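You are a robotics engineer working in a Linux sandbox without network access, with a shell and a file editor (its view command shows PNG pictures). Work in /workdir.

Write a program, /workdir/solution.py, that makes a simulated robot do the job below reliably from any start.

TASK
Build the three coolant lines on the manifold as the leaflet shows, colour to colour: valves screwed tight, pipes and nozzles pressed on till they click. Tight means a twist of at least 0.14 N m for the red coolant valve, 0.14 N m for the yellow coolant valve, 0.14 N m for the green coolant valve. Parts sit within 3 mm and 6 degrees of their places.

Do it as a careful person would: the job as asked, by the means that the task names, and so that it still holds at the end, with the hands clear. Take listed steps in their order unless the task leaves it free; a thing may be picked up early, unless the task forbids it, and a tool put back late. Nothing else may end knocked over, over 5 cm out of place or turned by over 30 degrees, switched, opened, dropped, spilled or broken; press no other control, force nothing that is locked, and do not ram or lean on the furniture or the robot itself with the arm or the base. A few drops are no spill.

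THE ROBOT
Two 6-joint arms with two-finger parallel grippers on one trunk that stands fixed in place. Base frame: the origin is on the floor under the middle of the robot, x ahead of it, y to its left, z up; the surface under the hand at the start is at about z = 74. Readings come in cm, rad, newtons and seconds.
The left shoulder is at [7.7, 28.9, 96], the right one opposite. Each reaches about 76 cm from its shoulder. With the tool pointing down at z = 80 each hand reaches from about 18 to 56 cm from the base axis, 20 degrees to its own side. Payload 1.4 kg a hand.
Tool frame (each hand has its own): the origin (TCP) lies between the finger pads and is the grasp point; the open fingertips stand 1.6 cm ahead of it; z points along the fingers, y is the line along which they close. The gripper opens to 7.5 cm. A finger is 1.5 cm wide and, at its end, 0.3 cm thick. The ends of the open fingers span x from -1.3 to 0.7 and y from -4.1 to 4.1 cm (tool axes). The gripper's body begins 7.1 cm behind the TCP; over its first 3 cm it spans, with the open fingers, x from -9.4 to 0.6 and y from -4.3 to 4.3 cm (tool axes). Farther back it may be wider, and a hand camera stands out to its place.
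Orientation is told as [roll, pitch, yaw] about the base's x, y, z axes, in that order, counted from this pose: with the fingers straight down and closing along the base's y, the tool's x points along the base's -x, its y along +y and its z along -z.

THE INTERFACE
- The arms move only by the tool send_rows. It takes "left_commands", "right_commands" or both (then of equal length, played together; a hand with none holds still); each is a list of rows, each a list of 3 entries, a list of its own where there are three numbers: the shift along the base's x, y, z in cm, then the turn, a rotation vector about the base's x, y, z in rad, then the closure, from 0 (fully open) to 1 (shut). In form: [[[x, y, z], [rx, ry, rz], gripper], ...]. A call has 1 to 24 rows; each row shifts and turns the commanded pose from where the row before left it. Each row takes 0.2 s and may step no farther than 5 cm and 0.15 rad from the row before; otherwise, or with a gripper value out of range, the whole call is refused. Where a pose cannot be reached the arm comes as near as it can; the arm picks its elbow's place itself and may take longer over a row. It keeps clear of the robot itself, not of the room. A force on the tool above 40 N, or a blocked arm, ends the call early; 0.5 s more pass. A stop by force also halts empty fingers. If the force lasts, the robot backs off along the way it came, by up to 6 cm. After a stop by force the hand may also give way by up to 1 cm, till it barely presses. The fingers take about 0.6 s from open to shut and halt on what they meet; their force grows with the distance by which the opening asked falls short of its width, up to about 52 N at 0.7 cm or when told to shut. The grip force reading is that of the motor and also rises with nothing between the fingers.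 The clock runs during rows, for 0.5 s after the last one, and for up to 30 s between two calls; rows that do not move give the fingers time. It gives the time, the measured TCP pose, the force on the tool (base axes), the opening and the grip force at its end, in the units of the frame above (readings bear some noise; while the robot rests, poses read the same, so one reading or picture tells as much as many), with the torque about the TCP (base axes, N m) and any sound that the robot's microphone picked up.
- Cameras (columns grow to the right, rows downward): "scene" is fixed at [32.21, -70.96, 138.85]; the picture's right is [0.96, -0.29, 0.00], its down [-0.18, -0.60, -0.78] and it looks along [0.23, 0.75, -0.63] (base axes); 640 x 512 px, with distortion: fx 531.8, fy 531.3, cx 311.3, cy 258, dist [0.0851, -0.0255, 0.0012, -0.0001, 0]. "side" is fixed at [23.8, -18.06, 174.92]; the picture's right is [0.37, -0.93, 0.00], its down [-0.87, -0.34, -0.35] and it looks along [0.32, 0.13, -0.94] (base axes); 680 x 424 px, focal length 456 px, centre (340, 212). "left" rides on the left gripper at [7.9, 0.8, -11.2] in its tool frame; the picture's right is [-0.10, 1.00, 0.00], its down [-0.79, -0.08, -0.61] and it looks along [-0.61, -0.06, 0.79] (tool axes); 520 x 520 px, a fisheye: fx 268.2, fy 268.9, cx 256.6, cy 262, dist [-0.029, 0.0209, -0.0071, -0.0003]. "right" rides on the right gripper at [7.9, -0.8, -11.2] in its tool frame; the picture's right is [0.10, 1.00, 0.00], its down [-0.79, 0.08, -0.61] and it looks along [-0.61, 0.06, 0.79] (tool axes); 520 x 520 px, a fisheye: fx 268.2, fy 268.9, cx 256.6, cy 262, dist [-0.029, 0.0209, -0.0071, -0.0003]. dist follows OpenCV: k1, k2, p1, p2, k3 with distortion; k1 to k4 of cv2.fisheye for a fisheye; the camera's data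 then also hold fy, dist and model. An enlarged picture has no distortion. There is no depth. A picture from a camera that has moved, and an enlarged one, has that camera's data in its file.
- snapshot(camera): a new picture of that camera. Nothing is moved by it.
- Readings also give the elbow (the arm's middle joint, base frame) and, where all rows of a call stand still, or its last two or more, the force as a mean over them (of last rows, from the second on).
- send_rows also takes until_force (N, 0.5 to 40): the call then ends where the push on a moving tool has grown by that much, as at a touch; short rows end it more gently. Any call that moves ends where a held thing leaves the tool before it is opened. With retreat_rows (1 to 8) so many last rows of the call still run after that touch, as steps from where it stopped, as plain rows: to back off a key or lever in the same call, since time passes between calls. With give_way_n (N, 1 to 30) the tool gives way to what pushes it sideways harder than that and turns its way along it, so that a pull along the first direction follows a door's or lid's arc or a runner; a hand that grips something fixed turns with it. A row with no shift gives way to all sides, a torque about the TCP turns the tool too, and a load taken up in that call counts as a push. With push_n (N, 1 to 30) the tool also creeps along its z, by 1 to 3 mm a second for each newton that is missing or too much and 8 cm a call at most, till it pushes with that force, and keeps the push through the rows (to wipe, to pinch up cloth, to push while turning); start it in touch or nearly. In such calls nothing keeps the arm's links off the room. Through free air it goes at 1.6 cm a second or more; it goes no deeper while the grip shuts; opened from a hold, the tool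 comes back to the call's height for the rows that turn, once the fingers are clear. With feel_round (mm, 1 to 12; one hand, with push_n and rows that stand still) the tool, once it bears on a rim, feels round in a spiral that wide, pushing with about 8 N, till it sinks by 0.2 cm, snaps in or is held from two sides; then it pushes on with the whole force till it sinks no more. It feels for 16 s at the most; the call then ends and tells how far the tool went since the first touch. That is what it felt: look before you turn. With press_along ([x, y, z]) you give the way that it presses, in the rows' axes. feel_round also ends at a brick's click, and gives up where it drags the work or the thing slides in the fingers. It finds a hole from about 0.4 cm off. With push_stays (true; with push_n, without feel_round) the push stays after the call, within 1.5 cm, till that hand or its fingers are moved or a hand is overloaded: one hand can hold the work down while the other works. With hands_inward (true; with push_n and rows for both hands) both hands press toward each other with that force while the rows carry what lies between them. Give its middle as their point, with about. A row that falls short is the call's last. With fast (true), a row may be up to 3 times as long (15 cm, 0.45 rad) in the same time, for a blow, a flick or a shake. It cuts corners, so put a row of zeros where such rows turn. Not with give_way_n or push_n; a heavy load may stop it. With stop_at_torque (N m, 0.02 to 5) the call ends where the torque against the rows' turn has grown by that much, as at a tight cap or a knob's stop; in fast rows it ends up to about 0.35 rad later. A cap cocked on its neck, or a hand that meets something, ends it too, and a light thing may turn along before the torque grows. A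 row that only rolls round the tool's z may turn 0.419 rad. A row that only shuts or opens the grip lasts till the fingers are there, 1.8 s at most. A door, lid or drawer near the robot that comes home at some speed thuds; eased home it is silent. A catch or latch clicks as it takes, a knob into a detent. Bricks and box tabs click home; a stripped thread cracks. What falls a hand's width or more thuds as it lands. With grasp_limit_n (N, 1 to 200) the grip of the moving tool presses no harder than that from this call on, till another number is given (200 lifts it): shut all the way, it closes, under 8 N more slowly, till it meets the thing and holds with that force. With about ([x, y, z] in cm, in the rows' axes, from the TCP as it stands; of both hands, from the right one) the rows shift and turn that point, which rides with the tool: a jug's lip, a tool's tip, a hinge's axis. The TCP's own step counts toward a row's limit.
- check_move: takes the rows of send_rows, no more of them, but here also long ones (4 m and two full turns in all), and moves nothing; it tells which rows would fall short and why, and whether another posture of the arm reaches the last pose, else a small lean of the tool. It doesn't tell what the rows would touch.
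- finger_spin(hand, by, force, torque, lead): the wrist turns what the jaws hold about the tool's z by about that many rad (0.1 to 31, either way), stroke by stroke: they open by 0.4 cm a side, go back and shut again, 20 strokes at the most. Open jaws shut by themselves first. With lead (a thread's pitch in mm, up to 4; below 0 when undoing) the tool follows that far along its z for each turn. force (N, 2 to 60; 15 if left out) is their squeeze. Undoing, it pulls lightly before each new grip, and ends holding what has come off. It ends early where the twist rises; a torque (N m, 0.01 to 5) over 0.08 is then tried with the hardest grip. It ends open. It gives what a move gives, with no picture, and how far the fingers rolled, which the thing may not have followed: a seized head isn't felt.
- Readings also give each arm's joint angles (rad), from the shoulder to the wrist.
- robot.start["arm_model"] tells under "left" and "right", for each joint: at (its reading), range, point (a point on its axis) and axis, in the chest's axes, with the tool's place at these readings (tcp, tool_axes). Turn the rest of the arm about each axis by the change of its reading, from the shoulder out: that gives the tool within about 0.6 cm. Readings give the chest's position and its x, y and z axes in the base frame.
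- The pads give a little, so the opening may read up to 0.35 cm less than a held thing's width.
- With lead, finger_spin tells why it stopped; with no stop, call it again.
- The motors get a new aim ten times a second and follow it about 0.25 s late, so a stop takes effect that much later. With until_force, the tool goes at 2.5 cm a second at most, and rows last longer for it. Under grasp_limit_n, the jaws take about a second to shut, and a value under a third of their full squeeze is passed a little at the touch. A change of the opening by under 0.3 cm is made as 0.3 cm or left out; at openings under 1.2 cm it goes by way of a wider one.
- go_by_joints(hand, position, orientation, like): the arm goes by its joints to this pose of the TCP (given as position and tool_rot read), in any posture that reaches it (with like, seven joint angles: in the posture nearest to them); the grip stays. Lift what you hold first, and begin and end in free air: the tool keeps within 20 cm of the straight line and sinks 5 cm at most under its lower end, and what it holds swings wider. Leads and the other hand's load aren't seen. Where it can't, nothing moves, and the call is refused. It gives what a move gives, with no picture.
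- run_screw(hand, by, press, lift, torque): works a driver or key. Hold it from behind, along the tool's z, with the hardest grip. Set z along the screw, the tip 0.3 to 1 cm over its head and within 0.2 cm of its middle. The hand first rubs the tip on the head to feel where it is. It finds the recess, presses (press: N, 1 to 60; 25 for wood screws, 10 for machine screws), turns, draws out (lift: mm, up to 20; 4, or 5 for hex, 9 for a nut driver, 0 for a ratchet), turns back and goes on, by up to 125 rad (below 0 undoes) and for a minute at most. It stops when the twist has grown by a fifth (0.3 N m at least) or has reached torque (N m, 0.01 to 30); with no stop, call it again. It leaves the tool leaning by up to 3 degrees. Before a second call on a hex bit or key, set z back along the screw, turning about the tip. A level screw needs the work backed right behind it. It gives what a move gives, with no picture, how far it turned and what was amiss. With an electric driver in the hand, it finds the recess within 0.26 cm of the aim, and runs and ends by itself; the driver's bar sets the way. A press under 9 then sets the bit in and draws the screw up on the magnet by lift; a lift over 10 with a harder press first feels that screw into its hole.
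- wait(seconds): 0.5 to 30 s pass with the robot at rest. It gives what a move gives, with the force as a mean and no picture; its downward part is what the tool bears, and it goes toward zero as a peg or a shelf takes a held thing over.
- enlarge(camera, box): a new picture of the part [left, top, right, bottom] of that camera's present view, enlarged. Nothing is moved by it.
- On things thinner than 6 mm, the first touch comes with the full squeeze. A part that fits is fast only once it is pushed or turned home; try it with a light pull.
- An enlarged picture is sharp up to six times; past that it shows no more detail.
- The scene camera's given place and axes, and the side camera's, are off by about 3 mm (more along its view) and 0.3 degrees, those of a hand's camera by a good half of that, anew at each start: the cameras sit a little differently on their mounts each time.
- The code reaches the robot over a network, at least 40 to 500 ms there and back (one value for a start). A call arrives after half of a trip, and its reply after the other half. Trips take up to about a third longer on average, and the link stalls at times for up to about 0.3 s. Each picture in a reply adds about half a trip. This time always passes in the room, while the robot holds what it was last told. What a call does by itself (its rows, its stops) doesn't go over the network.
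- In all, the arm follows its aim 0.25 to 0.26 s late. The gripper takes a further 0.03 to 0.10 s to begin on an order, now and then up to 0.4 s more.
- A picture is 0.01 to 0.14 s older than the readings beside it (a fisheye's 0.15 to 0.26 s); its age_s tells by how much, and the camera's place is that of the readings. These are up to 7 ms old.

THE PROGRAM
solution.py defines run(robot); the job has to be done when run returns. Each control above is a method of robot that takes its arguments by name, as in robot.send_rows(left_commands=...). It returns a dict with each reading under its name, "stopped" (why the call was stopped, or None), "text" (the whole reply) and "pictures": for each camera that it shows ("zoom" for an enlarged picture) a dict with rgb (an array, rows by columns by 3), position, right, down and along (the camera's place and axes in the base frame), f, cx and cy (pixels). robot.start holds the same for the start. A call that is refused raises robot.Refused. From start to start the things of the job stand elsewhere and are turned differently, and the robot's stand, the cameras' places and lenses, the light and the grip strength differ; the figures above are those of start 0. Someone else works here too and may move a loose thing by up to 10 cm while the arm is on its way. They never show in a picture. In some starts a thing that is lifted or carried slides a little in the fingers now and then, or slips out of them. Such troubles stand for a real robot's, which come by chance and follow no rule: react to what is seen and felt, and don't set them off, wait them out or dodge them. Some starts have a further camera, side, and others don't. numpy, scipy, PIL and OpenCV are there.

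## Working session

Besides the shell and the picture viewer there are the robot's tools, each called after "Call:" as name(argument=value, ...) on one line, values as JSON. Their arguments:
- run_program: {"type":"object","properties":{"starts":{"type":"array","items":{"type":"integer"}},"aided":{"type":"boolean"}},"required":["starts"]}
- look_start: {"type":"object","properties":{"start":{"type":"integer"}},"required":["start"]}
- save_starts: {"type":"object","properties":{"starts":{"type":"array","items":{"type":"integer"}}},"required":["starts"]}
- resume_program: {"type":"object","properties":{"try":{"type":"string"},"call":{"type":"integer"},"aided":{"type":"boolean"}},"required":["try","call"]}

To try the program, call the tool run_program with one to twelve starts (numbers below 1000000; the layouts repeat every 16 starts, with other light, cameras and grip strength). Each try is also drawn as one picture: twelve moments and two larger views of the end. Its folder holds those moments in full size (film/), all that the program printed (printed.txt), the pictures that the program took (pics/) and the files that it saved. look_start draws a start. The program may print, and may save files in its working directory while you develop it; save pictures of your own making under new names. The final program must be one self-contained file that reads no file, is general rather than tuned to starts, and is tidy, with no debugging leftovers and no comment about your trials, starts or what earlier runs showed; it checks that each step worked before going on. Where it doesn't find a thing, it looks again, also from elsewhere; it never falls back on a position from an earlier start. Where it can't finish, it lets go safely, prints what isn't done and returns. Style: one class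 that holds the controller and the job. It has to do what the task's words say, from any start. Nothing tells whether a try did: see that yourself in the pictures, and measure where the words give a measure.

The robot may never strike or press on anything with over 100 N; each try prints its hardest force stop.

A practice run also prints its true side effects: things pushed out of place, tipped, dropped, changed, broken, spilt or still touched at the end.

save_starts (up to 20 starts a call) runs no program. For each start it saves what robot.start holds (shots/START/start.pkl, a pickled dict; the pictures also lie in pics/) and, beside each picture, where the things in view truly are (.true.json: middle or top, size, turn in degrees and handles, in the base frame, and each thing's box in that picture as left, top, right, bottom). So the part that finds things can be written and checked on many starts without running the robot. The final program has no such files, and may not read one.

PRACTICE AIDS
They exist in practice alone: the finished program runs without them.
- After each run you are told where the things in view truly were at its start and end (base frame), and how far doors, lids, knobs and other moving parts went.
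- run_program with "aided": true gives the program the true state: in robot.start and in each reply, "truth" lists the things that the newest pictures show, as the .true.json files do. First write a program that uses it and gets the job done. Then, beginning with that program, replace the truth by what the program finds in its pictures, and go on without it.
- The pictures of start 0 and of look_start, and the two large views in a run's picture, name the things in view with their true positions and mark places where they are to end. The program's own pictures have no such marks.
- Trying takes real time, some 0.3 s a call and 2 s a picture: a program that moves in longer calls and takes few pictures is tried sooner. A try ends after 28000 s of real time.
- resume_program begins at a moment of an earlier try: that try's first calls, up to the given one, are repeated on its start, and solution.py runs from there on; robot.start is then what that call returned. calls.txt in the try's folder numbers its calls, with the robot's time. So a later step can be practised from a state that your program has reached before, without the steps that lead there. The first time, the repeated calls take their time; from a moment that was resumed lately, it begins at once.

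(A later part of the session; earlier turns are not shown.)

```bash
cd /workdir/dev; cat src/c_vision.py
```

```text
# ---------------------------------------------------------------- pictures

def given_pose(picture):
    u, _, v = np.linalg.svd(np.array([picture['right'], picture['down'], picture['along']]).T)
    return pose(u @ v, picture['position'])


def make_view(picture, frame, camera):
    return Record(camera=camera, frame=frame, image=np.float32(picture['rgb']),
                  focal=np.array([picture['f'], picture.get('fy', picture['f'])]),
                  centre=np.array([picture['cx'], picture['cy']]), model=picture.get('model'),
                  dist=picture.get('dist'), hidden=np.zeros(picture['rgb'].shape[:2], np.uint8), leaflet=None)


def shrunk(view, factor):
    image = cv2.resize(view.image, None, fx=factor, fy=factor, interpolation=cv2.INTER_AREA)
    hidden = cv2.resize(view.hidden, image.shape[1::-1], interpolation=cv2.INTER_NEAREST)
    return Record(**{**vars(view), 'image': image, 'hidden': hidden, 'focal': view.focal * factor,
                     'centre': (view.centre + 0.5) * factor - 0.5})


def distortion(view, square):
    k = view.dist
    terms = k[:4] if view.model == 'fisheye' else (k[0], k[1], k[4], 0)
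    return 1 + square * (terms[0] + square * (terms[1] + square * (terms[2] + square * terms[3])))


def tangential(view, flat):
    x, y, (p, q) = flat[..., 0], flat[..., 1], view.dist[2:4]
    return np.stack([2 * p * x * y + q * (3 * x * x + y * y), p * (x * x + 3 * y * y) + 2 * q * x * y], -1)


def project(view, points):
    local = (points - view.frame[:3, 3]) @ view.frame[:3, :3]
    if view.model == 'fisheye':
        angle = np.minimum(np.arctan2(length(local[..., :2]), local[..., 2]), 1.6)[..., None]
        flat = unit(local[..., :2]) * angle * distortion(view, angle ** 2)
    else:
        flat = np.clip(local[..., :2] / np.maximum(local[..., 2:], 0.05), -8, 8)
        if view.model:
            flat = np.clip(flat, -1.2, 1.2)
            flat = flat * distortion(view, length(flat)[..., None] ** 2) + tangential(view, flat)
    return flat * view.focal + view.centre


def sight(view, pixels):
    """Unit rays through the pixels."""
    flat = seen = (pixels - view.centre) / view.focal
    for _ in range(6 if view.model else 0):
        skew = 0 if view.model == 'fisheye' else tangential(view, flat)
        flat = (seen - skew) / distortion(view, length(flat)[..., None] ** 2)
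    size = length(flat)[..., None]
    angle = size if view.model == 'fisheye' else np.arctan(size)
    return np.concatenate([unit(flat) * np.sin(angle), np.cos(angle)], -1) @ view.frame[:3, :3].T


def at_height(view, pixels, height):
    eye, rays = view.frame[:3, 3], sight(view, pixels)
    return eye + rays * (height - eye[2]) / np.minimum(rays[..., 2:], -1e-3)


def pixels_per_cm(view, point):
    ray = unit(point - view.frame[:3, 3])
    across = unit(np.cross(ray, view.frame[:3, 1]))
    steps = project(view, point + 0.1 * np.array([across, np.cross(ray, across)])) - project(view, point)
    return 10 * length(steps).mean()


def in_sight(view, pixels, covered=None, border=4):
    """Whether the pixels lie in the picture and are not covered (by the robot, if nothing is named)."""
    size = np.array(view.hidden.shape[::-1])
    inside = ((pixels >= border) & (pixels <= size - 1 - border)).all(-1)
    if view.model == 'fisheye':
        inside &= length((pixels - view.centre) / view.focal) < 0.97
    return inside & (sample(view.hidden if covered is None else covered, pixels) == 0)


def grown(layer, radius):
    width = 2 * int(np.clip(round(radius), 1, 25)) + 1
    return cv2.dilate(layer, cv2.getStructuringElement(cv2.MORPH_ELLIPSE, (width, width)))


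def sample(layer, pixels):
    spots = np.clip(np.rint(pixels), 0, np.array(layer.shape[1::-1]) - 1).astype(int)
    return layer[spots[..., 1], spots[..., 0]]


def fill(layer, pixels, value=1):
    hull = cv2.convexHull(np.float32(np.clip(pixels, -1e4, 1e4)))
    cv2.fillConvexPoly(layer, np.int32(np.rint(hull * 16)), value, shift=4)


def fill_ahead(view, layer, points):
    """Fills the outline of those points that lie ahead of the camera."""
    ahead = points[unit(points - view.frame[:3, 3]) @ view.frame[:3, 2] > 0.3]
    if len(ahead) > 2:
        fill(layer, project(view, ahead))


def tone(rgb, name):
    """How strongly colours show the named paint; shading changes the coloured ones but little."""
    r, g, b = rgb[..., 0], rgb[..., 1], rgb[..., 2]
    if name == 'red':
        return (r - np.maximum(g, b)) / (r + 8)
    if name == 'yellow':
        return (np.minimum(r, g) - b - np.maximum(0.6 * r - g, 0)) / (np.maximum(r, g) + 8)
    if name == 'green':
        return 1.3 * (g - np.maximum(r, b)) / (g + 8)
    if name == 'blue':
        return 2.5 * (b - r) / (b + r + 8)
    if name == 'white':
        return 0.6 * np.log(b + 20)
    return -0.6 * np.log((r + g) / 2 + 20)


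def paint_map(image, colour):
    """From 0 to 1, whether each pixel shows a part of this colour."""
    tones = tone(image, colour)
    table = np.clip(np.percentile(tones[::4, ::4], 80), 0.08, 0.3)
    level = {'red': 0.42, 'yellow': 0.25 + 0.75 * table, 'green': 0.27}[colour]
    return np.clip((tones - level) * 6 + 0.5, 0, 1)


def dark_map(image):
    """From 0 to 1, whether each pixel shows the dark grey of a pipe or a lever."""
    table = np.percentile(image[::4, ::4].reshape(-1, 3), 65, axis=0) + 1
    relative = image / table
    plain = np.clip(3 - 6 * np.ptp(relative, axis=-1) / (relative.max(-1) + 0.1), 0, 1)
    dark = np.clip((0.62 - relative[..., 0]) * 5 + 0.5, 0, 1)
    cool = np.clip((relative[..., 2] + 0.05) / (relative[..., 0] + 0.05) * 8 - 8, 0, 1)
    return dark * np.maximum(cool * plain, np.clip(2.5 - 10 * relative[..., 0], 0, 1))


def behind_box(points, eye, low, high):
    way = eye - points + 1e-9
    a, b = (np.add(low, 0.06) - points) / way, (np.subtract(high, 0.06) - points) / way
    enter, leave = np.minimum(a, b).max(-1), np.maximum(a, b).min(-1)
    return (np.maximum(enter, 0) < leave) & (enter < 1)


def behind_leaflet(view, points):
    if view.leaflet is None:
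        return np.zeros(points.shape[:-1], bool)
    side = LEAFLET[3] - LEAFLET[0]
    board = inverse(view.leaflet @ pose(aligning(Z, unit(side)), LEAFLET[0]))
    return behind_box(carry(board, points), carry(board, view.frame[:3, 3]),
                      (0, -0.3, 0), (0.5, 2 * LEAFLET[1, 1] + 0.3, length(side)))


def behind_things(view, points):
    return np.any([behind_leaflet(view, points)] + [behind_box(points, view.frame[:3, 3], *box) for box in FIXTURES], 0)


def draw_part(view, shape, frame):
    """A picture of the numbers (from 1) of the part's pieces, and each piece's corners in it."""
    layer = np.zeros(view.hidden.shape, np.uint8)
    solids = [carry(frame, vertices) for _, vertices in shape.solids]
    outlines = [project(view, vertices) for vertices in solids]
    for i in np.argsort([-length(vertices.mean(0) - view.frame[:3, 3]) for vertices in solids]):
        fill(layer, outlines[i], int(i) + 1)
    return layer, solids, outlines


def silhouette(view, part, border):
    layer = np.uint8(draw_part(view, part.shape, part.frame)[0] > 0)
    return grown(layer, border * pixels_per_cm(view, middle(part))) if layer.any() else layer


def part_outline(view, part, covered):
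    """Points where the part's paint ends as seen in the view: places, inward normals and tones."""
    layer, solids, outlines = draw_part(view, part.shape, part.frame)
    paints = np.array(['none'] + [paint for paint, _ in part.shape.solids])
    step = max(0.12 * pixels_per_cm(view, middle(part)), 2)
    found = []
    for i, (vertices, pixels) in enumerate(zip(solids, outlines)):
        hull = cv2.convexHull(np.float32(pixels), returnPoints=False)[:, 0]
        hull = np.r_[hull, hull[0]]
        sides = np.diff(pixels[hull], axis=0)
        run = np.r_[0, np.cumsum(length(sides))]
        marks = np.arange(step / 2, min(run[-1], 400 * step), step)
        k = np.searchsorted(run, marks) - 1
        share = ((marks - run[k]) / (run[k + 1] - run[k]))[:, None]
        points = vertices[hull[k]] * (1 - share) + vertices[hull[k + 1]] * share
        spots, inward = project(view, points), unit(sides[k] @ [[0, 1], [-1, 0]])
        inward *= np.sign(np.sum((pixels.mean(0) - spots) * inward, 1))[:, None]
        inner, outer = (paints[sample(layer, spots + side * inward)] for side in (2, -2.5))
        paint = paints[i + 1]
        keep = (inner == paint) & ((outer == 'none') | (outer == 'grey') & (paint == 'own'))
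        found.append((points[keep], inward[keep],
                      np.full(keep.sum(), part.colour if paint == 'own' else 'grey', 'U6')))
    points, inward, tones = (np.concatenate(column) for column in zip(*found))
    keep = in_sight(view, project(view, points), covered) & ~behind_things(view, points)
    return points[keep], inward[keep], tones[keep]


def fixture_outline(view, covered):
    """The fixtures' edges that the view shows: places, inward normals and tones."""
    edges, eye = FIXED, view.frame[:3, 3]
    pixels, back = project(view, edges.points), unit(eye - edges.points)
    along = project(view, edges.points + 0.01 * np.cross(edges.inward, edges.faces)) - pixels
    inward = unit(along @ [[0, 1], [-1, 0]])
    inward *= np.sign(np.sum((project(view, edges.points + 0.01 * edges.inward) - pixels) * inward, 1))[:, None]
    keep = (np.sum(back * edges.faces, 1) > 0.15) & (~edges.rims | (np.sum(back * edges.inward, 1) > 0))
    keep &= in_sight(view, pixels, covered) & ~behind_things(view, edges.points)
    return edges.points[keep], inward[keep], edges.tones[keep]


def outlines_in(view, bodies, parts):
    """The outline of each body, less what the robot and the other parts cover."""
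    eye = view.frame[:3, 3]
    covers = [(part, silhouette(view, part, 0.15)) for part in parts]
    result = []
    for body in bodies:
        covered = view.hidden * (body.holder != view.camera)
        for part, cover in covers:
            if body is FIXED or length(middle(part) - eye) < length(middle(body) - eye) - 1e-6:
                covered = covered | cover
        result.append(fixture_outline(view, covered) if body is FIXED else part_outline(view, body, covered))
    return result


def match_edges(view, points, inward, tones, reach):
    """Seeks each edge along its normal. Gives its offset (px), whether it is there, and the
    offset's change per cm of the point's shift."""
    pixels, steps = project(view, points), np.arange(-reach - 4, reach + 4.1, 0.5)
    line = pixels[:, None] + steps[:, None] * inward[:, None]
    across = (inward @ [[0, 1], [-1, 0]])[:, None]
    colours = sum(cv2.remap(view.image, np.float32(line + side * across), None, cv2.INTER_LINEAR,
                            borderMode=cv2.BORDER_REPLICATE) for side in (-1, 0, 1)) / 3
    profile = np.zeros(line.shape[:2])
    for name in set(tones):
        profile[tones == name] = tone(colours[tones == name], name)
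    slope = 2 * gaussian_filter1d(profile, 2.0, axis=1, order=1)
    peak = np.argmax(slope[:, 8:-8] * np.exp(-0.5 * (steps[8:-8] / reach) ** 2), axis=1) + 8
    rows = np.arange(len(peak))
    for _ in range(2):
        peak += np.sign(slope[rows, peak + 1] - slope[rows, peak - 1]).astype(int) * (
            np.maximum(slope[rows, peak + 1], slope[rows, peak - 1]) > slope[rows, peak])
    a, b, c = (slope[rows, peak + k] for k in (-1, 0, 1))
    there = (b >= np.maximum(a, c)) & (b > 0.018)
    offset = steps[peak] + there * 0.25 * (a - c) / np.minimum(a - 2 * b + c, -1e-9)
    change = project(view, points[:, None] + 1e-3 * np.eye(3)) - pixels[:, None]
    return offset, there, np.sum(change * inward[:, None], -1) / 1e-3


def solve_robustly(rows, values, stiffness, pull):
    """Least squares that discounts outliers, with a Gaussian prior. Gives the step and its
    covariance. Neighbouring edge points err alike, so each counts for less."""
    step = np.zeros(rows.shape[1])
    for width in (8, 4, 2, 1.5, 1.5):
        weights = 0.25 / (1 + ((values - rows @ step) / width) ** 2)
        covariance = np.linalg.inv(rows.T @ (rows * weights[:, None]) + stiffness)
        step = covariance @ (rows.T @ (values * weights) + stiffness @ pull)
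    return step, covariance


def middle(part):
    return carry(part.frame, Z * part.shape.length / 2)


def freedom(things, spread, pivot):
    """An unknown twist about the pivot that moves these views and parts together."""
    return Record(things=things, spread=spread, pivot=pivot, twist=np.zeros(6))


def adjust(views, bodies, freedoms, parts, reach):
    """Spends the freedoms on laying the bodies' outlines on the edges in the views, which are
    sought up to reach (cm) away; blur may widen or narrow each outline a little. Leaves with each
    freedom its twist and the spread that is left, and with each body and view the count and the
    share of its edge points that were found."""
    blurs, size = np.eye(len(views) * len(bodies)), 6 * len(freedoms)
    stiffness = block_diag(*[np.linalg.inv(each.spread) for each in freedoms], blurs)
    for scale in (1, 0.6, 0.3, 0.1, 0.1):
        rows, values, (found, sought) = [stiffness[:0]], [[]], np.zeros((2, len(views), len(bodies)))
        for v, view in enumerate(views):
            for b, (points, inward, tones) in enumerate(outlines_in(view, bodies, parts)):
                if not len(points):
                    continue
                distance = np.median(length(points - view.frame[:3, 3]))
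                pixels = int(np.clip(scale * reach * view.focal[0] / distance, 3, 30))
                offset, there, change = match_edges(view, points, inward, tones, pixels)
                noise = np.hypot(0.3 + 0.1 * (pixels - 3), 0.015 * length(change))
                row = [np.c_[change, np.cross(points - each.pivot, change)]
                       * (among(bodies[b], each.things) - among(view, each.things)) for each in freedoms]
                row.append(np.tile(blurs[v * len(bodies) + b], (len(points), 1)))
                rows.append((np.hstack(row) / noise[:, None])[there])
                values.append((offset / noise)[there])
                found[v, b], sought[v, b] = np.sum(there & (np.abs(offset) < 2.5 * noise)), len(points)
        pull = -np.concatenate([each.twist for each in freedoms] + [0 * blurs[0]])
        steps, covariance = solve_robustly(np.vstack(rows), np.concatenate(values), stiffness, pull)
        for each, step in zip(freedoms, steps[:size].reshape(-1, 6)):
            for thing in each.things:
                thing.frame = moved(thing.frame, step, each.pivot)
            each.twist, each.pivot = each.twist + step, each.pivot + step[:3]
    for i, each in enumerate(freedoms):
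        each.left = covariance[6 * i:6 * i + 6, 6 * i:6 * i + 6]
    for things, axis in ((bodies, 0), (views, 1)):
        for thing, count, total in zip(things, found.sum(axis), sought.sum(axis)):
            thing.found, thing.share = count, count / max(total, 25)


def rough_turn(view, parts, angle):
    """The rotation of the view, up to this angle, that lays the fixtures best on its edges."""
    points, inward, tones = outlines_in(view, [FIXED], parts)[0]
    if len(points) < 40:
        return np.zeros(3)
    ticks = np.arange(-angle, angle, 2 / view.focal[0]) * view.focal[0]
    shifts = np.stack(np.meshgrid(ticks, ticks), -1).reshape(-1, 1, 2)
    pixels, blurred, scores = project(view, points), cv2.GaussianBlur(view.image, (0, 0), 1.3), 0
    for name in set(tones):
        layer, own = tone(blurred, name), tones == name
        inner, outer = (sample(layer, pixels[own] + shifts + side * inward[own]) for side in (2, -2))
        scores = scores + np.clip(inner - outer, -0.1, 0.25).sum(1)
    centre = np.median(pixels, axis=0)
    seen, expected = sight(view, centre + shifts[scores.argmax(), 0]), sight(view, centre)
    return np.cross(seen, expected)


def spread_of(shifts, turns):
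    return np.diag(np.r_[np.broadcast_to(shifts, 3), np.broadcast_to(turns, 3)] ** 2)


def ring_maps(view, pixels):
    """For each port colour, its tone at the pixels; zero where they are out of sight."""
    colours = cv2.remap(view.image, np.float32(pixels), None, cv2.INTER_LINEAR)
    return {colour: np.float32(tone(colours, colour) * in_sight(view, pixels)) for colour in PORTS}


def find_ports(view, centre, size, height, headings):
    """Seeks the row of three coloured rings in a square of the level plane at this height. Gives
    the score and the bench's pose."""
    step = 0.15
    ticks = np.arange(-size, size, step)
    x, y = np.meshgrid(centre[0] + ticks, centre[1] + ticks, indexing='ij')
    maps = ring_maps(view, project(view, np.stack([x, y, np.full_like(x, height)], -1)))
    offsets = np.arange(-17, 18) * step
    radius = np.hypot(*np.meshgrid(offsets, offsets))
    bands = [np.float32(np.abs(radius - r) < 0.25) for r in (1.53, 0.6, 2.25)]
    for colour, layer in maps.items():
        ring, hole, outside = (cv2.filter2D(layer, -1, band / band.sum()) for band in bands)
        maps[colour] = np.pad(cv2.dilate(ring - np.maximum(hole, outside), np.ones((3, 3))), 60)
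    best = (0, None)
    for heading in headings:
        scores = []
        for colour, port in PORTS.items():
            i, j = 60 + np.rint(spin(Z, heading) @ port / step).astype(int)[:2]
            scores.append(maps[colour][i:i + len(ticks), j:j + len(ticks)])
        score = np.min(scores, axis=0) * 0.7 + np.sum(scores, axis=0) * 0.1
        spot = np.unravel_index(score.argmax(), score.shape)
        if score[spot] > best[0]:
            best = (score[spot], pose(spin(Z, heading), [x[spot], y[spot], height - PORT_HEIGHT]))
    return best


def find_leaflet(views):
    """The pose of the leaflet: its white face is sought against what lies around it."""
    ends = np.roll(LEAFLET, -1, axis=0)
    border = np.vstack([np.linspace(a, b, 14)[1:-1] for a, b in zip(LEAFLET, ends)])
    inward = np.repeat(unit(np.roll(ends - LEAFLET, -1, axis=0)), 12, axis=0)
    layers = [cv2.GaussianBlur(tone(view.image, 'white'), (0, 0), 0.8) for view in views]
    best = np.array([18, 0, 0.0])
    for span, counts in (((6, 18, 18 * DEG), (13, 37, 15)), ((1, 1, 2.5 * DEG), (9, 9, 9))):
        grid = best + np.array(list(product(*[np.linspace(-s, s, n) for s, n in zip(span, counts)])))
        frames, scores = pose(spin(Z, grid[:, 2]), grid * [1, 1, 0]), 0
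        for view, layer in zip(views, layers):
            inner, outer = (project(view, carry(frames, border + side * inward)) for side in (0.55, -0.55))
            contrast = np.clip(sample(layer, inner) - sample(layer, outer), -0.05, 0.15)
            scores = scores + np.sum(contrast * in_sight(view, inner) * in_sight(view, outer), 1)
        best = grid[scores.argmax()]
    return scores.max(), frames[scores.argmax()]


def lying(part, heading, slope=0.0, roll=0.0):
    """The attitude of a part whose top points to the heading; a valve's lever is then level."""
    return spin(Z, heading) @ spin(Y, np.pi / 2 - slope - part.shape.slope) @ spin(Z, roll)


def centred(part, rotation, place):
    return pose(rotation, place - rotation[..., 2] * part.shape.length / 2)


def attitudes(part):
    """The ways in which the part can rest, each with the height of its middle."""
    valve, half = part.kind == 'valve', part.shape.length / 2
    ways = [(lying(part, heading, slope, roll), part.shape.height + half * abs(slope) * 0.7)
            for heading in np.arange(0, 360, 10 if half > 3 else 15) * DEG
            for slope in (0, 16 * DEG, -16 * DEG) for roll in ((0, np.pi) if valve else (0,))]
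    for heading in np.arange(0, 360, 45 if valve else 360) * DEG:
        ways.append((spin(Z, heading), half + (0 if part.kind == 'nozzle' else 0.65)))
    if part.kind == 'nozzle':
        ways.append((spin(X, np.pi), half))
    return ways


def weigh(view, colour, unknown):
    """Marks where the view can't tell of this colour, and leaves with it the evidence for the
    colour and for dark paint: from -1 (not there) to 1 (there)."""
    view.unknown = unknown | view.hidden
    view.evidence = [np.float32((2 * layer - 1) * (view.unknown == 0))
                     for layer in (paint_map(view.image, colour), dark_map(view.image))]


def stencils(view, part):
    """Weights for the evidence maps that add up to 1 if the picture shows just this part."""
    layer = draw_part(view, part.shape, part.frame)[0]
    own = np.uint8([False] + [paint == 'own' for paint, _ in part.shape.solids])[layer]
    whole, width, pipe = np.uint8(layer > 0), 0.3 * pixels_per_cm(view, middle(part)), part.kind == 'pipe'
    layers = [(2.0 * own - grown(own, width)) * (2 if pipe else 1),
              whole - own - 0.5 * pipe * (grown(whole, width) - whole)]
    total = sum(np.abs(layer).sum() for layer in layers) + 1e-9
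    return [np.float32(layer / total) for layer in layers]


def likeness(view, part):
    """How like the part the view is, from -1 to 1, and the share of the part that it can tell of."""
    weights, axis = stencils(view, part), carry(part.frame, np.outer(part.shape.heights, Z))
    inside = in_sight(view, project(view, axis), 0 * view.hidden).mean()
    return inside * np.array([sum(np.sum(a * b) for a, b in zip(weights, view.evidence)),
                              sum(np.abs(a[view.unknown == 0]).sum() for a in weights)])


def find_lever(views, valve):
    """Turns the valve about its axis so that its lever covers the most black in the views.
    Shadows on the table differ from it by their hue."""
    turns = np.arange(-180, 180, 10) * DEG
    frames = valve.frame @ pose(spin(Z, turns))
    scores = -0.05 * turns ** 2 - 9 * (frames[:, 2, 1] < -0.55)
    lever = np.array([False] + [paint == 'black' for paint, _ in valve.shape.solids])
    for view in views:
        view = shrunk(view, min(1, 14 / pixels_per_cm(view, middle(valve))))
        brightness = view.image.max(-1)
        black = np.clip((0.52 - brightness / np.median(brightness)) * 6 + 0.5, 0, 1)
        if not valve.in_port:
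            black *= 0.5 + 0.5 * dark_map(view.image)
        evidence = (2 * black * (1 - paint_map(view.image, valve.colour)) - 1) * (view.hidden == 0)
        evidence /= pixels_per_cm(view, middle(valve)) ** 2
        scores += [evidence[lever[draw_part(view, valve.shape, frame)[0]]].sum() for frame in frames]
    valve.frame = frames[scores.argmax()]


def placed(thing, frame):
    """A copy of the part or view at another pose."""
    return Record(**{**vars(thing), 'frame': frame})


def stains(view, least):
    """The middle pixels of the weighed colour's patches of at least this many cm2, largest first."""
    _, _, stats, centres = cv2.connectedComponentsWithStats(np.uint8(view.evidence[0] > 0))
    found = []
    for area, centre in zip(stats[1:, 4], centres[1:]):
        point = at_height(view, centre, 1.5) if area > 5 else None
        if point is not None and box_distance(point * [1, 1, 0] - 2.5 * Z, *TABLE) < -0.5:
            found.append((area / pixels_per_cm(view, point) ** 2, centre))
    return [centre for area, centre in sorted(found, key=lambda stain: -stain[0]) if least < area < 35]


def likely_poses(view, part, pixel, count=4):
    """The best few resting poses of the part whose colour covers about this pixel."""
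    factor = min(1, 8 / pixels_per_cm(view, at_height(view, pixel, 1.2)))
    small = shrunk(view, factor)
    pixel, slack, results = (pixel + 0.5) * factor - 0.5, 20, []
    evidence = [np.pad(cv2.resize(layer, None, fx=factor, fy=factor, interpolation=cv2.INTER_AREA), slack)
                for layer in view.evidence]
    for rotation, height in attitudes(part):
        anchor = rotation[:, 2] * (0.7 - part.shape.length / 2) * (part.kind == 'pipe')
        start = at_height(small, pixel, height + anchor[2])
        weights = stencils(small, placed(part, centred(part, rotation, start - anchor)))
        x, y, w, h = cv2.boundingRect(np.uint8((weights[0] != 0) | (weights[1] != 0)))
        if not w:
            continue
        scores = sum(cv2.matchTemplate(layer[y:y + h + 2 * slack, x:x + w + 2 * slack],
                                       weight[y:y + h, x:x + w], cv2.TM_CCORR)
                     for layer, weight in zip(evidence, weights))
        _, score, _, spot = cv2.minMaxLoc(scores)
        place = at_height(small, pixel + spot - slack, height + anchor[2]) - anchor
        results.append((score, centred(part, rotation, place)))
    chosen = []
    for score, frame in sorted(results, key=lambda result: -result[0]):
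        if score > 0.25 and len(chosen) < count and all(
                angle_between(frame[:3, 2], other[:3, 2]) > 25 * DEG for other in chosen):
            chosen.append(frame)
    return chosen


def fitted(views, part, frame, others):
    """A copy of the part, fitted to the views from this resting pose, with a score up to 1."""
    trial, views = placed(part, frame), [placed(view, view.frame) for view in views]
    spread = spread_of([0.5, 0.5, 0.25], [0.03, 0.03, 0.4] if abs(frame[2, 2]) > 0.9 else 0.15)
    slack = [freedom([view], spread_of(0.15, 1e-4), middle(trial)) for view in views[1:]]
    adjust(views, [trial], [freedom([trial], spread, middle(trial))] + slack, others, 0.45)
    if part.kind == 'valve':
        find_lever(views, trial)
        adjust(views, [trial], [freedom([trial], spread, middle(trial))] + slack, others, 0.3)
    scores, shares = np.transpose([likeness(view, trial) for view in views])
    trial.score = (0.5 * np.max(scores / np.maximum(shares, 0.8)) + 0.3 * scores.sum() / max(shares.sum(), 0.8)
                   + 0.2 * trial.share)
    return trial
```

```bash
cd /workdir/dev; cat src/d_arm.py src/e_grips.py
```

```text
# ---------------------------------------------------------------- the arms
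# Joint angles are counted alike for both arms: azimuth, shoulder, elbow, wrist pitch, wrist yaw
# and roll. With no roll, the hand's camera is on the side that faces the shoulder.

LINKS = (2.0, 26.4, 25.26, 7.4)
STRAIGHT_ELBOW = 0.24
TOOL = np.array([4.4, 0, 16.64])
LOWEST = np.array([-2.5, -1.53, 0.42, -1.53, -1.45, -2.05])
HIGHEST = np.array([2.5, 2.05, 3.05, 1.53, 1.45, 2.05])
DEAD_BAND = np.array([0.26, 0.9, 0.55, 0.52, 0.48, 0.4]) * DEG
STIFFNESS = np.array([80, 80, 80, 10, 10, 10]) * 100.0
ROW_GRAIN = np.repeat([0.01, 0.01 * DEG], 3)
PLAY = np.array([0.16, 0.05, 0.05, 0.06, 0.1, 0.08]) * DEG
REACHES = np.array([20, 20, 15, 8, 8, 5])
LINK_DOUBT = 1.4
FULL_OPENING = 7.5
FULL_GRIP, LIGHT_GRIP = 200, 7
ROBOT_BOXES = [((-40, -44.5, 72), (17, 44.5, 90)), ((-40, -14, 72), (12, 14, 160))]
LOCAL_ERROR = spread_of(0.06, 0.15 * DEG)


def chain(root, joints):
    """Points on the six joints' axes, those axes, and the tool's pose."""
    azimuth, shoulder, elbow, pitch, yaw, roll = np.moveaxis(joints, -1, 0)
    base = root[:3, :3] @ spin(Z, azimuth)
    upper, fore, wrist = (base @ spin(Y, angle) for angle in (
        shoulder, shoulder + elbow - STRAIGHT_ELBOW, shoulder + elbow + pitch))
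    tool = wrist @ spin(X, yaw) @ spin(Z, roll)
    ways = np.stack([base[..., 0], base[..., 0], upper[..., 2], fore[..., 2], wrist[..., 2], wrist[..., 2]], -2)
    points = root[:3, 3] + np.cumsum(ways * np.r_[0, LINKS, 0][:, None], -2)
    axes = np.stack([base[..., 2], base[..., 1], base[..., 1], base[..., 1], wrist[..., 0], tool[..., 2]], -2)
    return Record(points=points, axes=axes, tool=pose(tool, points[..., 5, :] + tool @ TOOL))


def solve_joints(root, tool):
    """The joint angles for a pose. Beyond reach, the elbow's angle runs on past straight."""
    local = inverse(root) @ tool
    wrist = carry(local, -TOOL)
    azimuth = np.arctan2(wrist[..., 1], wrist[..., 0])
    rest = spin(Z, -azimuth) @ local[..., :3, :3]
    pitch = wrapped(np.arctan2(rest[..., 0, 2], rest[..., 2, 2]) - 2.4) + 2.4
    out = length(wrist[..., :2]) - LINKS[0] - LINKS[3] * np.sin(pitch)
    up = wrist[..., 2] - LINKS[3] * np.cos(pitch)
    cosine = (out ** 2 + up ** 2 - LINKS[1] ** 2 - LINKS[2] ** 2) / (2 * LINKS[1] * LINKS[2])
    bend = np.arccos(np.clip(cosine, -1, 1)) - np.maximum(cosine - 1, 0)
    shoulder = np.arctan2(out, up) - np.arctan2(LINKS[2] * np.sin(bend), LINKS[1] + LINKS[2] * np.cos(bend))
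    elbow = bend + STRAIGHT_ELBOW
    return np.stack([azimuth, shoulder, elbow, pitch - shoulder - elbow, -np.arcsin(np.clip(rest[..., 1, 2], -1, 1)),
                     np.arctan2(rest[..., 1, 0], rest[..., 1, 1])], -1)


def leeway(joints):
    """How far the joints are from their nearest limit; below zero they are beyond it."""
    return np.minimum(joints - LOWEST, HIGHEST - joints).min(-1)


def jacobian(links):
    shifts = np.cross(links.axes, links.tool[..., None, :3, 3] - links.points)
    return np.swapaxes(np.concatenate([shifts, links.axes], -1), -1, -2)


def lead_for(links, force, point):
    """How far the soft joints' commands have to be ahead of them to exert this force at the point."""
    return np.sum(np.cross(point[..., None, :] - links.points, force) * links.axes, -1) / STIFFNESS


def error_modes(links):
    """The twists of the hand from each cause of error, at its usual size: offsets of the joints,
    their sag under the hand's weight, and misplaced mounts at the base and at the tool."""
    joints, rotation = jacobian(links), links.tool[..., :3, :3]
    weight = carry(links.tool, [-4.4, 0, -12])[..., None, :] - links.points
    load = np.sum(np.cross(weight, -Z) * links.axes, -1)[..., None, :] / 30
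    lever = np.swapaxes(np.cross(np.eye(3), links.tool[..., None, :3, 3] - links.points[..., :1, :]), -1, -2)
    none, same = np.zeros_like(rotation), np.zeros_like(rotation) + np.eye(3)
    base = np.block([[0.5 * same, 0.4 * DEG * lever], [none, 0.4 * DEG * same]])
    tool = np.block([[0.2 * rotation, none], [none, 0.3 * DEG * rotation]])
    sag = (joints * load)[..., 1:5] * np.array([0.7, 0.7, 2.5, 2.5]) * DEG
    return np.concatenate([joints * np.array([0.7, 1, 1, 2, 2, 2]) * DEG, sag, base, tool], -1)


def nearness(joints, others):
    return np.exp(-np.sum((joints[..., None, :] - others) ** 2, -1) / 0.4)


def new_errors():
    return Record(joints=np.zeros((0, 6)), modes=np.zeros((0, 22)), twists=np.zeros(0), noises=[],
                  inverse=np.zeros((0, 0)), weights=np.zeros(0))


def learn_error(errors, joints, links, twist, noise):
    """Adds a sighting to the Gaussian process that tells how the hand lies off its readings."""
    errors.joints, errors.modes = np.vstack([errors.joints, joints]), np.vstack([errors.modes, error_modes(links)])
    errors.twists, errors.noises = np.r_[errors.twists, twist], errors.noises + [noise]
    local = np.kron(nearness(errors.joints, errors.joints), LOCAL_ERROR)
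    errors.inverse = np.linalg.inv(errors.modes @ errors.modes.T + local + block_diag(*errors.noises))
    errors.weights = errors.inverse @ errors.twists


def hand_error(errors, joints, links):
    return (error_modes(links) @ (errors.modes.T @ errors.weights)
            + nearness(joints, errors.joints) @ errors.weights.reshape(-1, 6) @ LOCAL_ERROR)


def hand_spread(errors, joints, links):
    modes = error_modes(links)
    shared = modes @ errors.modes.T + np.kron(nearness(joints, errors.joints), LOCAL_ERROR)
    return modes @ modes.T + LOCAL_ERROR - shared @ errors.inverse @ shared.T


def hand_at(arm, joints):
    """Where the hand truly is at these joint angles."""
    links = chain(arm.root, joints)
    return moved(links.tool, hand_error(arm.errors, joints, links))


def joints_for(arm, hand):
    """The joint angles that truly bring the hand to this pose."""
    joints = solve_joints(arm.root, hand)
    for _ in range(3):
        joints = solve_joints(arm.root, moved(hand, -hand_error(arm.errors, joints, chain(arm.root, joints))))
    return joints


def finger_balls():
    """Balls (x, y, z, radius) that fill the finger on the tool's +y side when it is shut."""
    balls = []
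    for z in (1.45, 1.0, 0.5, 0, -0.7, -1.5, -2.4, -3.4, -4.4, -5.4, -6.3):
        radius = np.interp(z, (-6.2, -1.5, 1.45), (1.15, 0.45, 0.15))
        back = np.interp(z, (-6, -5.3, -4, -2, 0, 1.6), (-9.4, -8, -5.2, -3.2, -1.3, -0.2))
        count = 1 + int(np.ceil((0.7 - back - 2 * radius) / max(0.6, 1.8 * radius)))
        balls += [(x, radius, z, radius) for x in np.linspace(back + radius, 0.7 - radius, count)]
    return np.array(balls)


FINGER = finger_balls()
FINGERTIP = np.array([0.25, 0, 1.45])
PALM = np.array([(x, y, -8.3, 1.5) for x in (-8.2, -5.7, -3.1, -0.6) for y in (-3.2, -1.1, 1.1, 3.2)]
                + [(-4.4, 0, z, 3.5) for z in (-11.5, -14, -16.6, -19)]
                + [(x, 0, -12.5, 1.1) for x in (0, 1.7, 3.4, 5.1, 6.8)]
                + [(8.7, y, -12.2, 2.1) for y in (-0.6, 0.6)])
PALM_FACE = np.array(list(product(np.linspace(-9.4, 0.7, 5), np.linspace(-4.5, 4.5, 9), (-6.9, -9, -12))))
HAND_HULL = np.array([(-1, 0, -2, 5), (-4.4, 0, -8, 7), (-4.4, 0, -15, 5), (6, 0, -12.3, 5)])


def hand_balls(opening):
    finger = FINGER + np.multiply.outer(opening, [0, 0.5, 0, 0])[..., None, :]
    return np.concatenate([finger, finger * [1, -1, 1, 1], np.broadcast_to(PALM, finger.shape[:-2] + PALM.shape)], -2)


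def part_balls(part):
    balls = np.c_[np.outer(part.shape.heights, Z), part.shape.radii]
    lever = [(0, 1.7, z, 0.35) for z in (2.3, 3.0, 3.7)]
    return np.vstack([balls, lever]) if part.kind == 'valve' else balls


def carry_balls(frame, balls):
    points = carry(frame, balls[..., :3])
    return np.concatenate([points, np.broadcast_to(balls[..., 3:], points.shape[:-1] + (1,))], -1)


def part_balls_at(part):
    return carry_balls(part.frame, part_balls(part))


def link_balls(links):
    shoulder, elbow, wrist, swivel = (links.points[..., i, None, :] for i in (1, 2, 3, 4))
    points = np.concatenate([shoulder + (elbow - shoulder) * np.linspace(0.4, 1, 4)[:, None],
                             elbow + (wrist - elbow) * np.linspace(0.2, 1, 5)[:, None],
                             swivel - links.axes[..., 4, None, :] * np.array([[2], [5]])], -2)
    radii = np.r_[[4.5] * 3, 5.5, [4.5] * 4, 5, 4.2, 4.2]
    return np.concatenate([points, np.broadcast_to(radii[:, None], points.shape[:-1] + (1,))], -1)


def part_distance(part, points):
    local = carry(inverse(part.frame), points)
    cells = np.stack([length(local[..., :2]), local[..., 2] + 4], -1) / MAP_STEP
    distance = sample(part.shape.map, cells)
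    if part.kind == 'valve':
        distance = np.minimum(distance, box_distance(local, *LEVER))
        distance = np.minimum(distance, np.maximum(length(local[..., :2]) - 1.36, np.abs(local[..., 2] - 1.45) - 0.35))
    return distance


def leaflet_distance(frame, points):
    x, y, z = np.moveaxis(carry(inverse(frame), points), -1, 0)
    face = unit(LEAFLET[3] - LEAFLET[0])
    return np.max([z * face[0] - x * face[2], np.abs(y) - LEAFLET[1, 1], z - LEAFLET[2, 2],
                   x - LEAFLET_DEPTH], axis=0) - 0.5


def gap_to(balls, distance, low, high):
    """For each set of balls, its least gap to a thing that lies within the box, up to 3 cm."""
    near = np.ones(balls.shape[:-1], bool)
    for axis, (least, most) in enumerate(zip(low, high)):
        near &= np.abs(balls[..., axis] - (least + most) / 2) < balls[..., 3] + 3 + (most - least) / 2
    gaps = np.full(near.shape, 3.0)
    if near.any():
        gaps[near] = np.minimum(distance(balls[near][:, :3]) - balls[near][:, 3], 3)
    return gaps.min(-1)


def gap_to_part(balls, part):
    ends = carry(part.frame, [Z * 0, Z * part.shape.length])
    return gap_to(balls, partial(part_distance, part), ends.min(0) - 1.5, ends.max(0) + 1.5)


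def gap_to_box(balls, low, high):
    return gap_to(balls, partial(box_distance, low=low, high=high), low, high)


def hidden_by(balls, eye, points):
    """Whether the balls lie in the way from the eye to each point."""
    ways, centres = unit(points - eye), balls[:, :3] - eye
    return (length(centres) ** 2 - (ways @ centres.T) ** 2 < balls[:, 3] ** 2).any(1)


def mask_balls(view, balls):
    """Marks as hidden what lies behind the balls."""
    ways = balls[:, :3] - view.frame[:3, 3]
    across = unit(np.cross(ways, view.frame[:3, 1]))
    rims = np.stack([across, np.cross(unit(ways), across), unit(ways)], 1)
    ahead = (unit(ways) @ view.frame[:3, 2] > 0.4) & (length(ways) > 1.5 * balls[:, 3])
    for ball, rim in zip(balls[ahead], rims[ahead]):
        fill(view.hidden, project(view, ball[:3] + circle(ball[3] + 0.25, 0, 12) @ rim))


# ---------------------------------------------------------------- grips
# A grip is the tool's pose in the part's frame. Across the part it has a station (the height on
# the part), a slant (from the foot's direction to the fingers') and a depth (of the part's axis
# ahead of the TCP).

MOUNTING_GRIPS = {
    'valve': ((3.1, 3.5), (60, 52, 68, 75, 45)),
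    'pipe': ((4.85, 2.85, 6.85), (70, 62, 78, 55, 86)),
    'nozzle': ((0.9,), (80, 72, 88, 64, 96)),
}
SLIDES = np.array([pose(spin(Y, angle * DEG), [x, 0, z]) for angle, x, z in
                   product(range(-45, 46, 15), np.arange(-1.5, 1.6, 0.5), np.arange(-1, 1.6, 0.5))])


def grip_across(station, slant, depth, roll):
    rotation = spin(Z, roll) @ spin(Y, np.pi - slant)
    return pose(rotation, np.multiply.outer(station, Z) - rotation[..., 2] * np.asarray(depth)[..., None])


def leaning(arm, part, aside, lean, roll):
    """Attitudes of a hand that leans toward the part from the arm's shoulder, or from beside it."""
    bearing = np.arctan2(*(middle(part) - arm.root[:3, 3])[1::-1])
    return spin(Z, bearing + aside) @ spin(Y, np.pi - lean) @ spin(Z, roll)


def rolls_for(part, tilts):
    """Directions round the part to come from, with a cost: from above if it lies, any if it stands."""
    down = -part.frame[2, :3]
    if abs(down[2]) > 0.8:
        rolls = np.arange(0, 360, 15) * DEG
        costs = np.zeros(len(rolls))
    else:
        tilts = np.array(tilts) * DEG
        rolls, costs = np.arctan2(down[1], down[0]) + tilts, 3 * np.abs(tilts)
    if part.kind == 'valve':
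        costs = costs + 3 * np.minimum(np.abs(np.sin(rolls)), 0.2 + 0.5 * np.abs(np.cos(rolls)))
    return list(zip(rolls, costs))


def width_in(part, grips, margin):
    """The part's reach to either side of the jaws' middle, where fingers that are larger by the
    margin pass it."""
    x, y, z, radius = np.moveaxis(carry_balls(inverse(grips), part_balls(part)), -1, 0)
    reach = margin + 0.5 * radius
    passed = (x < 0.75 + reach) & (x > np.minimum(z, 1.6) * 0.9 - 1.8 - reach) & (z < 1.6 + reach)
    return np.array([np.max((y + radius) * passed, -1), np.max((radius - y) * passed, -1)])


def centred_grips(part, grips, costs):
    """These grips, each centred on the part's width. They cost more where that width is in doubt."""
    least, (ahead, behind), most = (width_in(part, grips, margin) for margin in (-0.25, 0, 0.25))
    doubts = (most - least).sum(0)
    return Record(poses=shifted(grips, grips[:, :3, 1] * (ahead - behind)[:, None] / 2), widths=ahead + behind,
                  doubts=doubts, costs=costs + doubts)


def grips_from(part, choices):
    """Grips for rows of (station, slant, depth, roll, cost)."""
    station, slant, depth, roll, costs = np.transpose(choices)
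    return centred_grips(part, grip_across(station, slant, depth, roll), costs)


def mounting_grips(part, mount_costs):
    """Grips that the part can be mounted with, given the cost of that by station and slant. The
    fingers should not catch a nozzle's flare, which would tip it in the push."""
    grips = grips_from(part, [(station, slant * DEG, depth, roll, cost + extra + 0.8 * depth)
                              for (station, slant), cost in mount_costs.items()
                              for roll, extra in rolls_for(part, (0, -12, 12, -24, 24))
                              for depth in (0.2, 0.45, 0.7, 0.95)])
    grips.costs += (part.kind == 'nozzle') * (grips.widths > 2.5)
    return grips


def moving_grips(part):
    """Any grips that the part can be moved with: across it or, if it is short, end to end."""
    top, half = part.shape.length, part.shape.length / 2
    stations = {'valve': (0.55, 1.5, 3.0, 3.6, top - 0.65), 'nozzle': (0.4, 0.8, half + 0.5, top - 0.5),
                'pipe': (0.7, 2.85, 4.85, top - 1.85, top - 0.65)}[part.kind]
    grips = grips_from(part, [(station, slant * DEG, depth, roll, extra + depth + abs(slant - 90) / 60
                               + 0.2 * abs(station - half))
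                              for station in stations for slant in range(30, 151, 10) for depth in (0.3, 0.7, 1.05)
                              for roll, extra in rolls_for(part, (0, -12, 12, -24, 24, -36, 36))])
    both = [grips, Record(**{**vars(grips), 'poses': grips.poses @ pose(spin(Z, np.pi))})]
    if top < 6:
        rotations = np.array([spin(Z, roll) @ spin(Y, np.pi / 2) @ spin(Z, side * np.pi / 2)
                              for roll, _ in rolls_for(part, range(-60, 61, 10)) for side in (-1, 1)])
        both += [Record(poses=pose(rotations, half * Z - depth * rotations[..., 2]),
                        widths=np.full(len(rotations), top), doubts=np.zeros(len(rotations)),
                        costs=np.full(len(rotations), 2.5 + depth))
                 for depth in (0.3, 0.7, 1.05)]
    return Record(**{key: np.concatenate([vars(each)[key] for each in both]) for key in vars(grips)})


def pinches(part, arm, choices):
    """Grips at any angle to the part, with the jaws level or aslant: good enough to drag it by. Gives
    those within reach, and their rows of (aside, lean, roll, station, depth, rise)."""
    aside, lean, roll, station, depth, rise = choices.T
    rotations = leaning(arm, part, aside, lean, roll / np.maximum(lean, 0.25))
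    points = carry(part.frame, np.outer(station, Z)) + np.outer(rise, Z)
    hands = pose(rotations, points - depth[:, None] * rotations[..., 2])
    skews = np.abs(rotations[..., 1] @ part.frame[:3, 2])
    costs = depth + 3 * rise + 2 * np.abs(roll) + 2 * skews + 0.4 * np.abs(station - part.shape.length / 2)
    kept = np.flatnonzero(leeway(solve_joints(arm.root, hands)) > 0)[:8000]
    return centred_grips(part, inverse(part.frame) @ hands[kept], costs[kept]), choices[kept]
```

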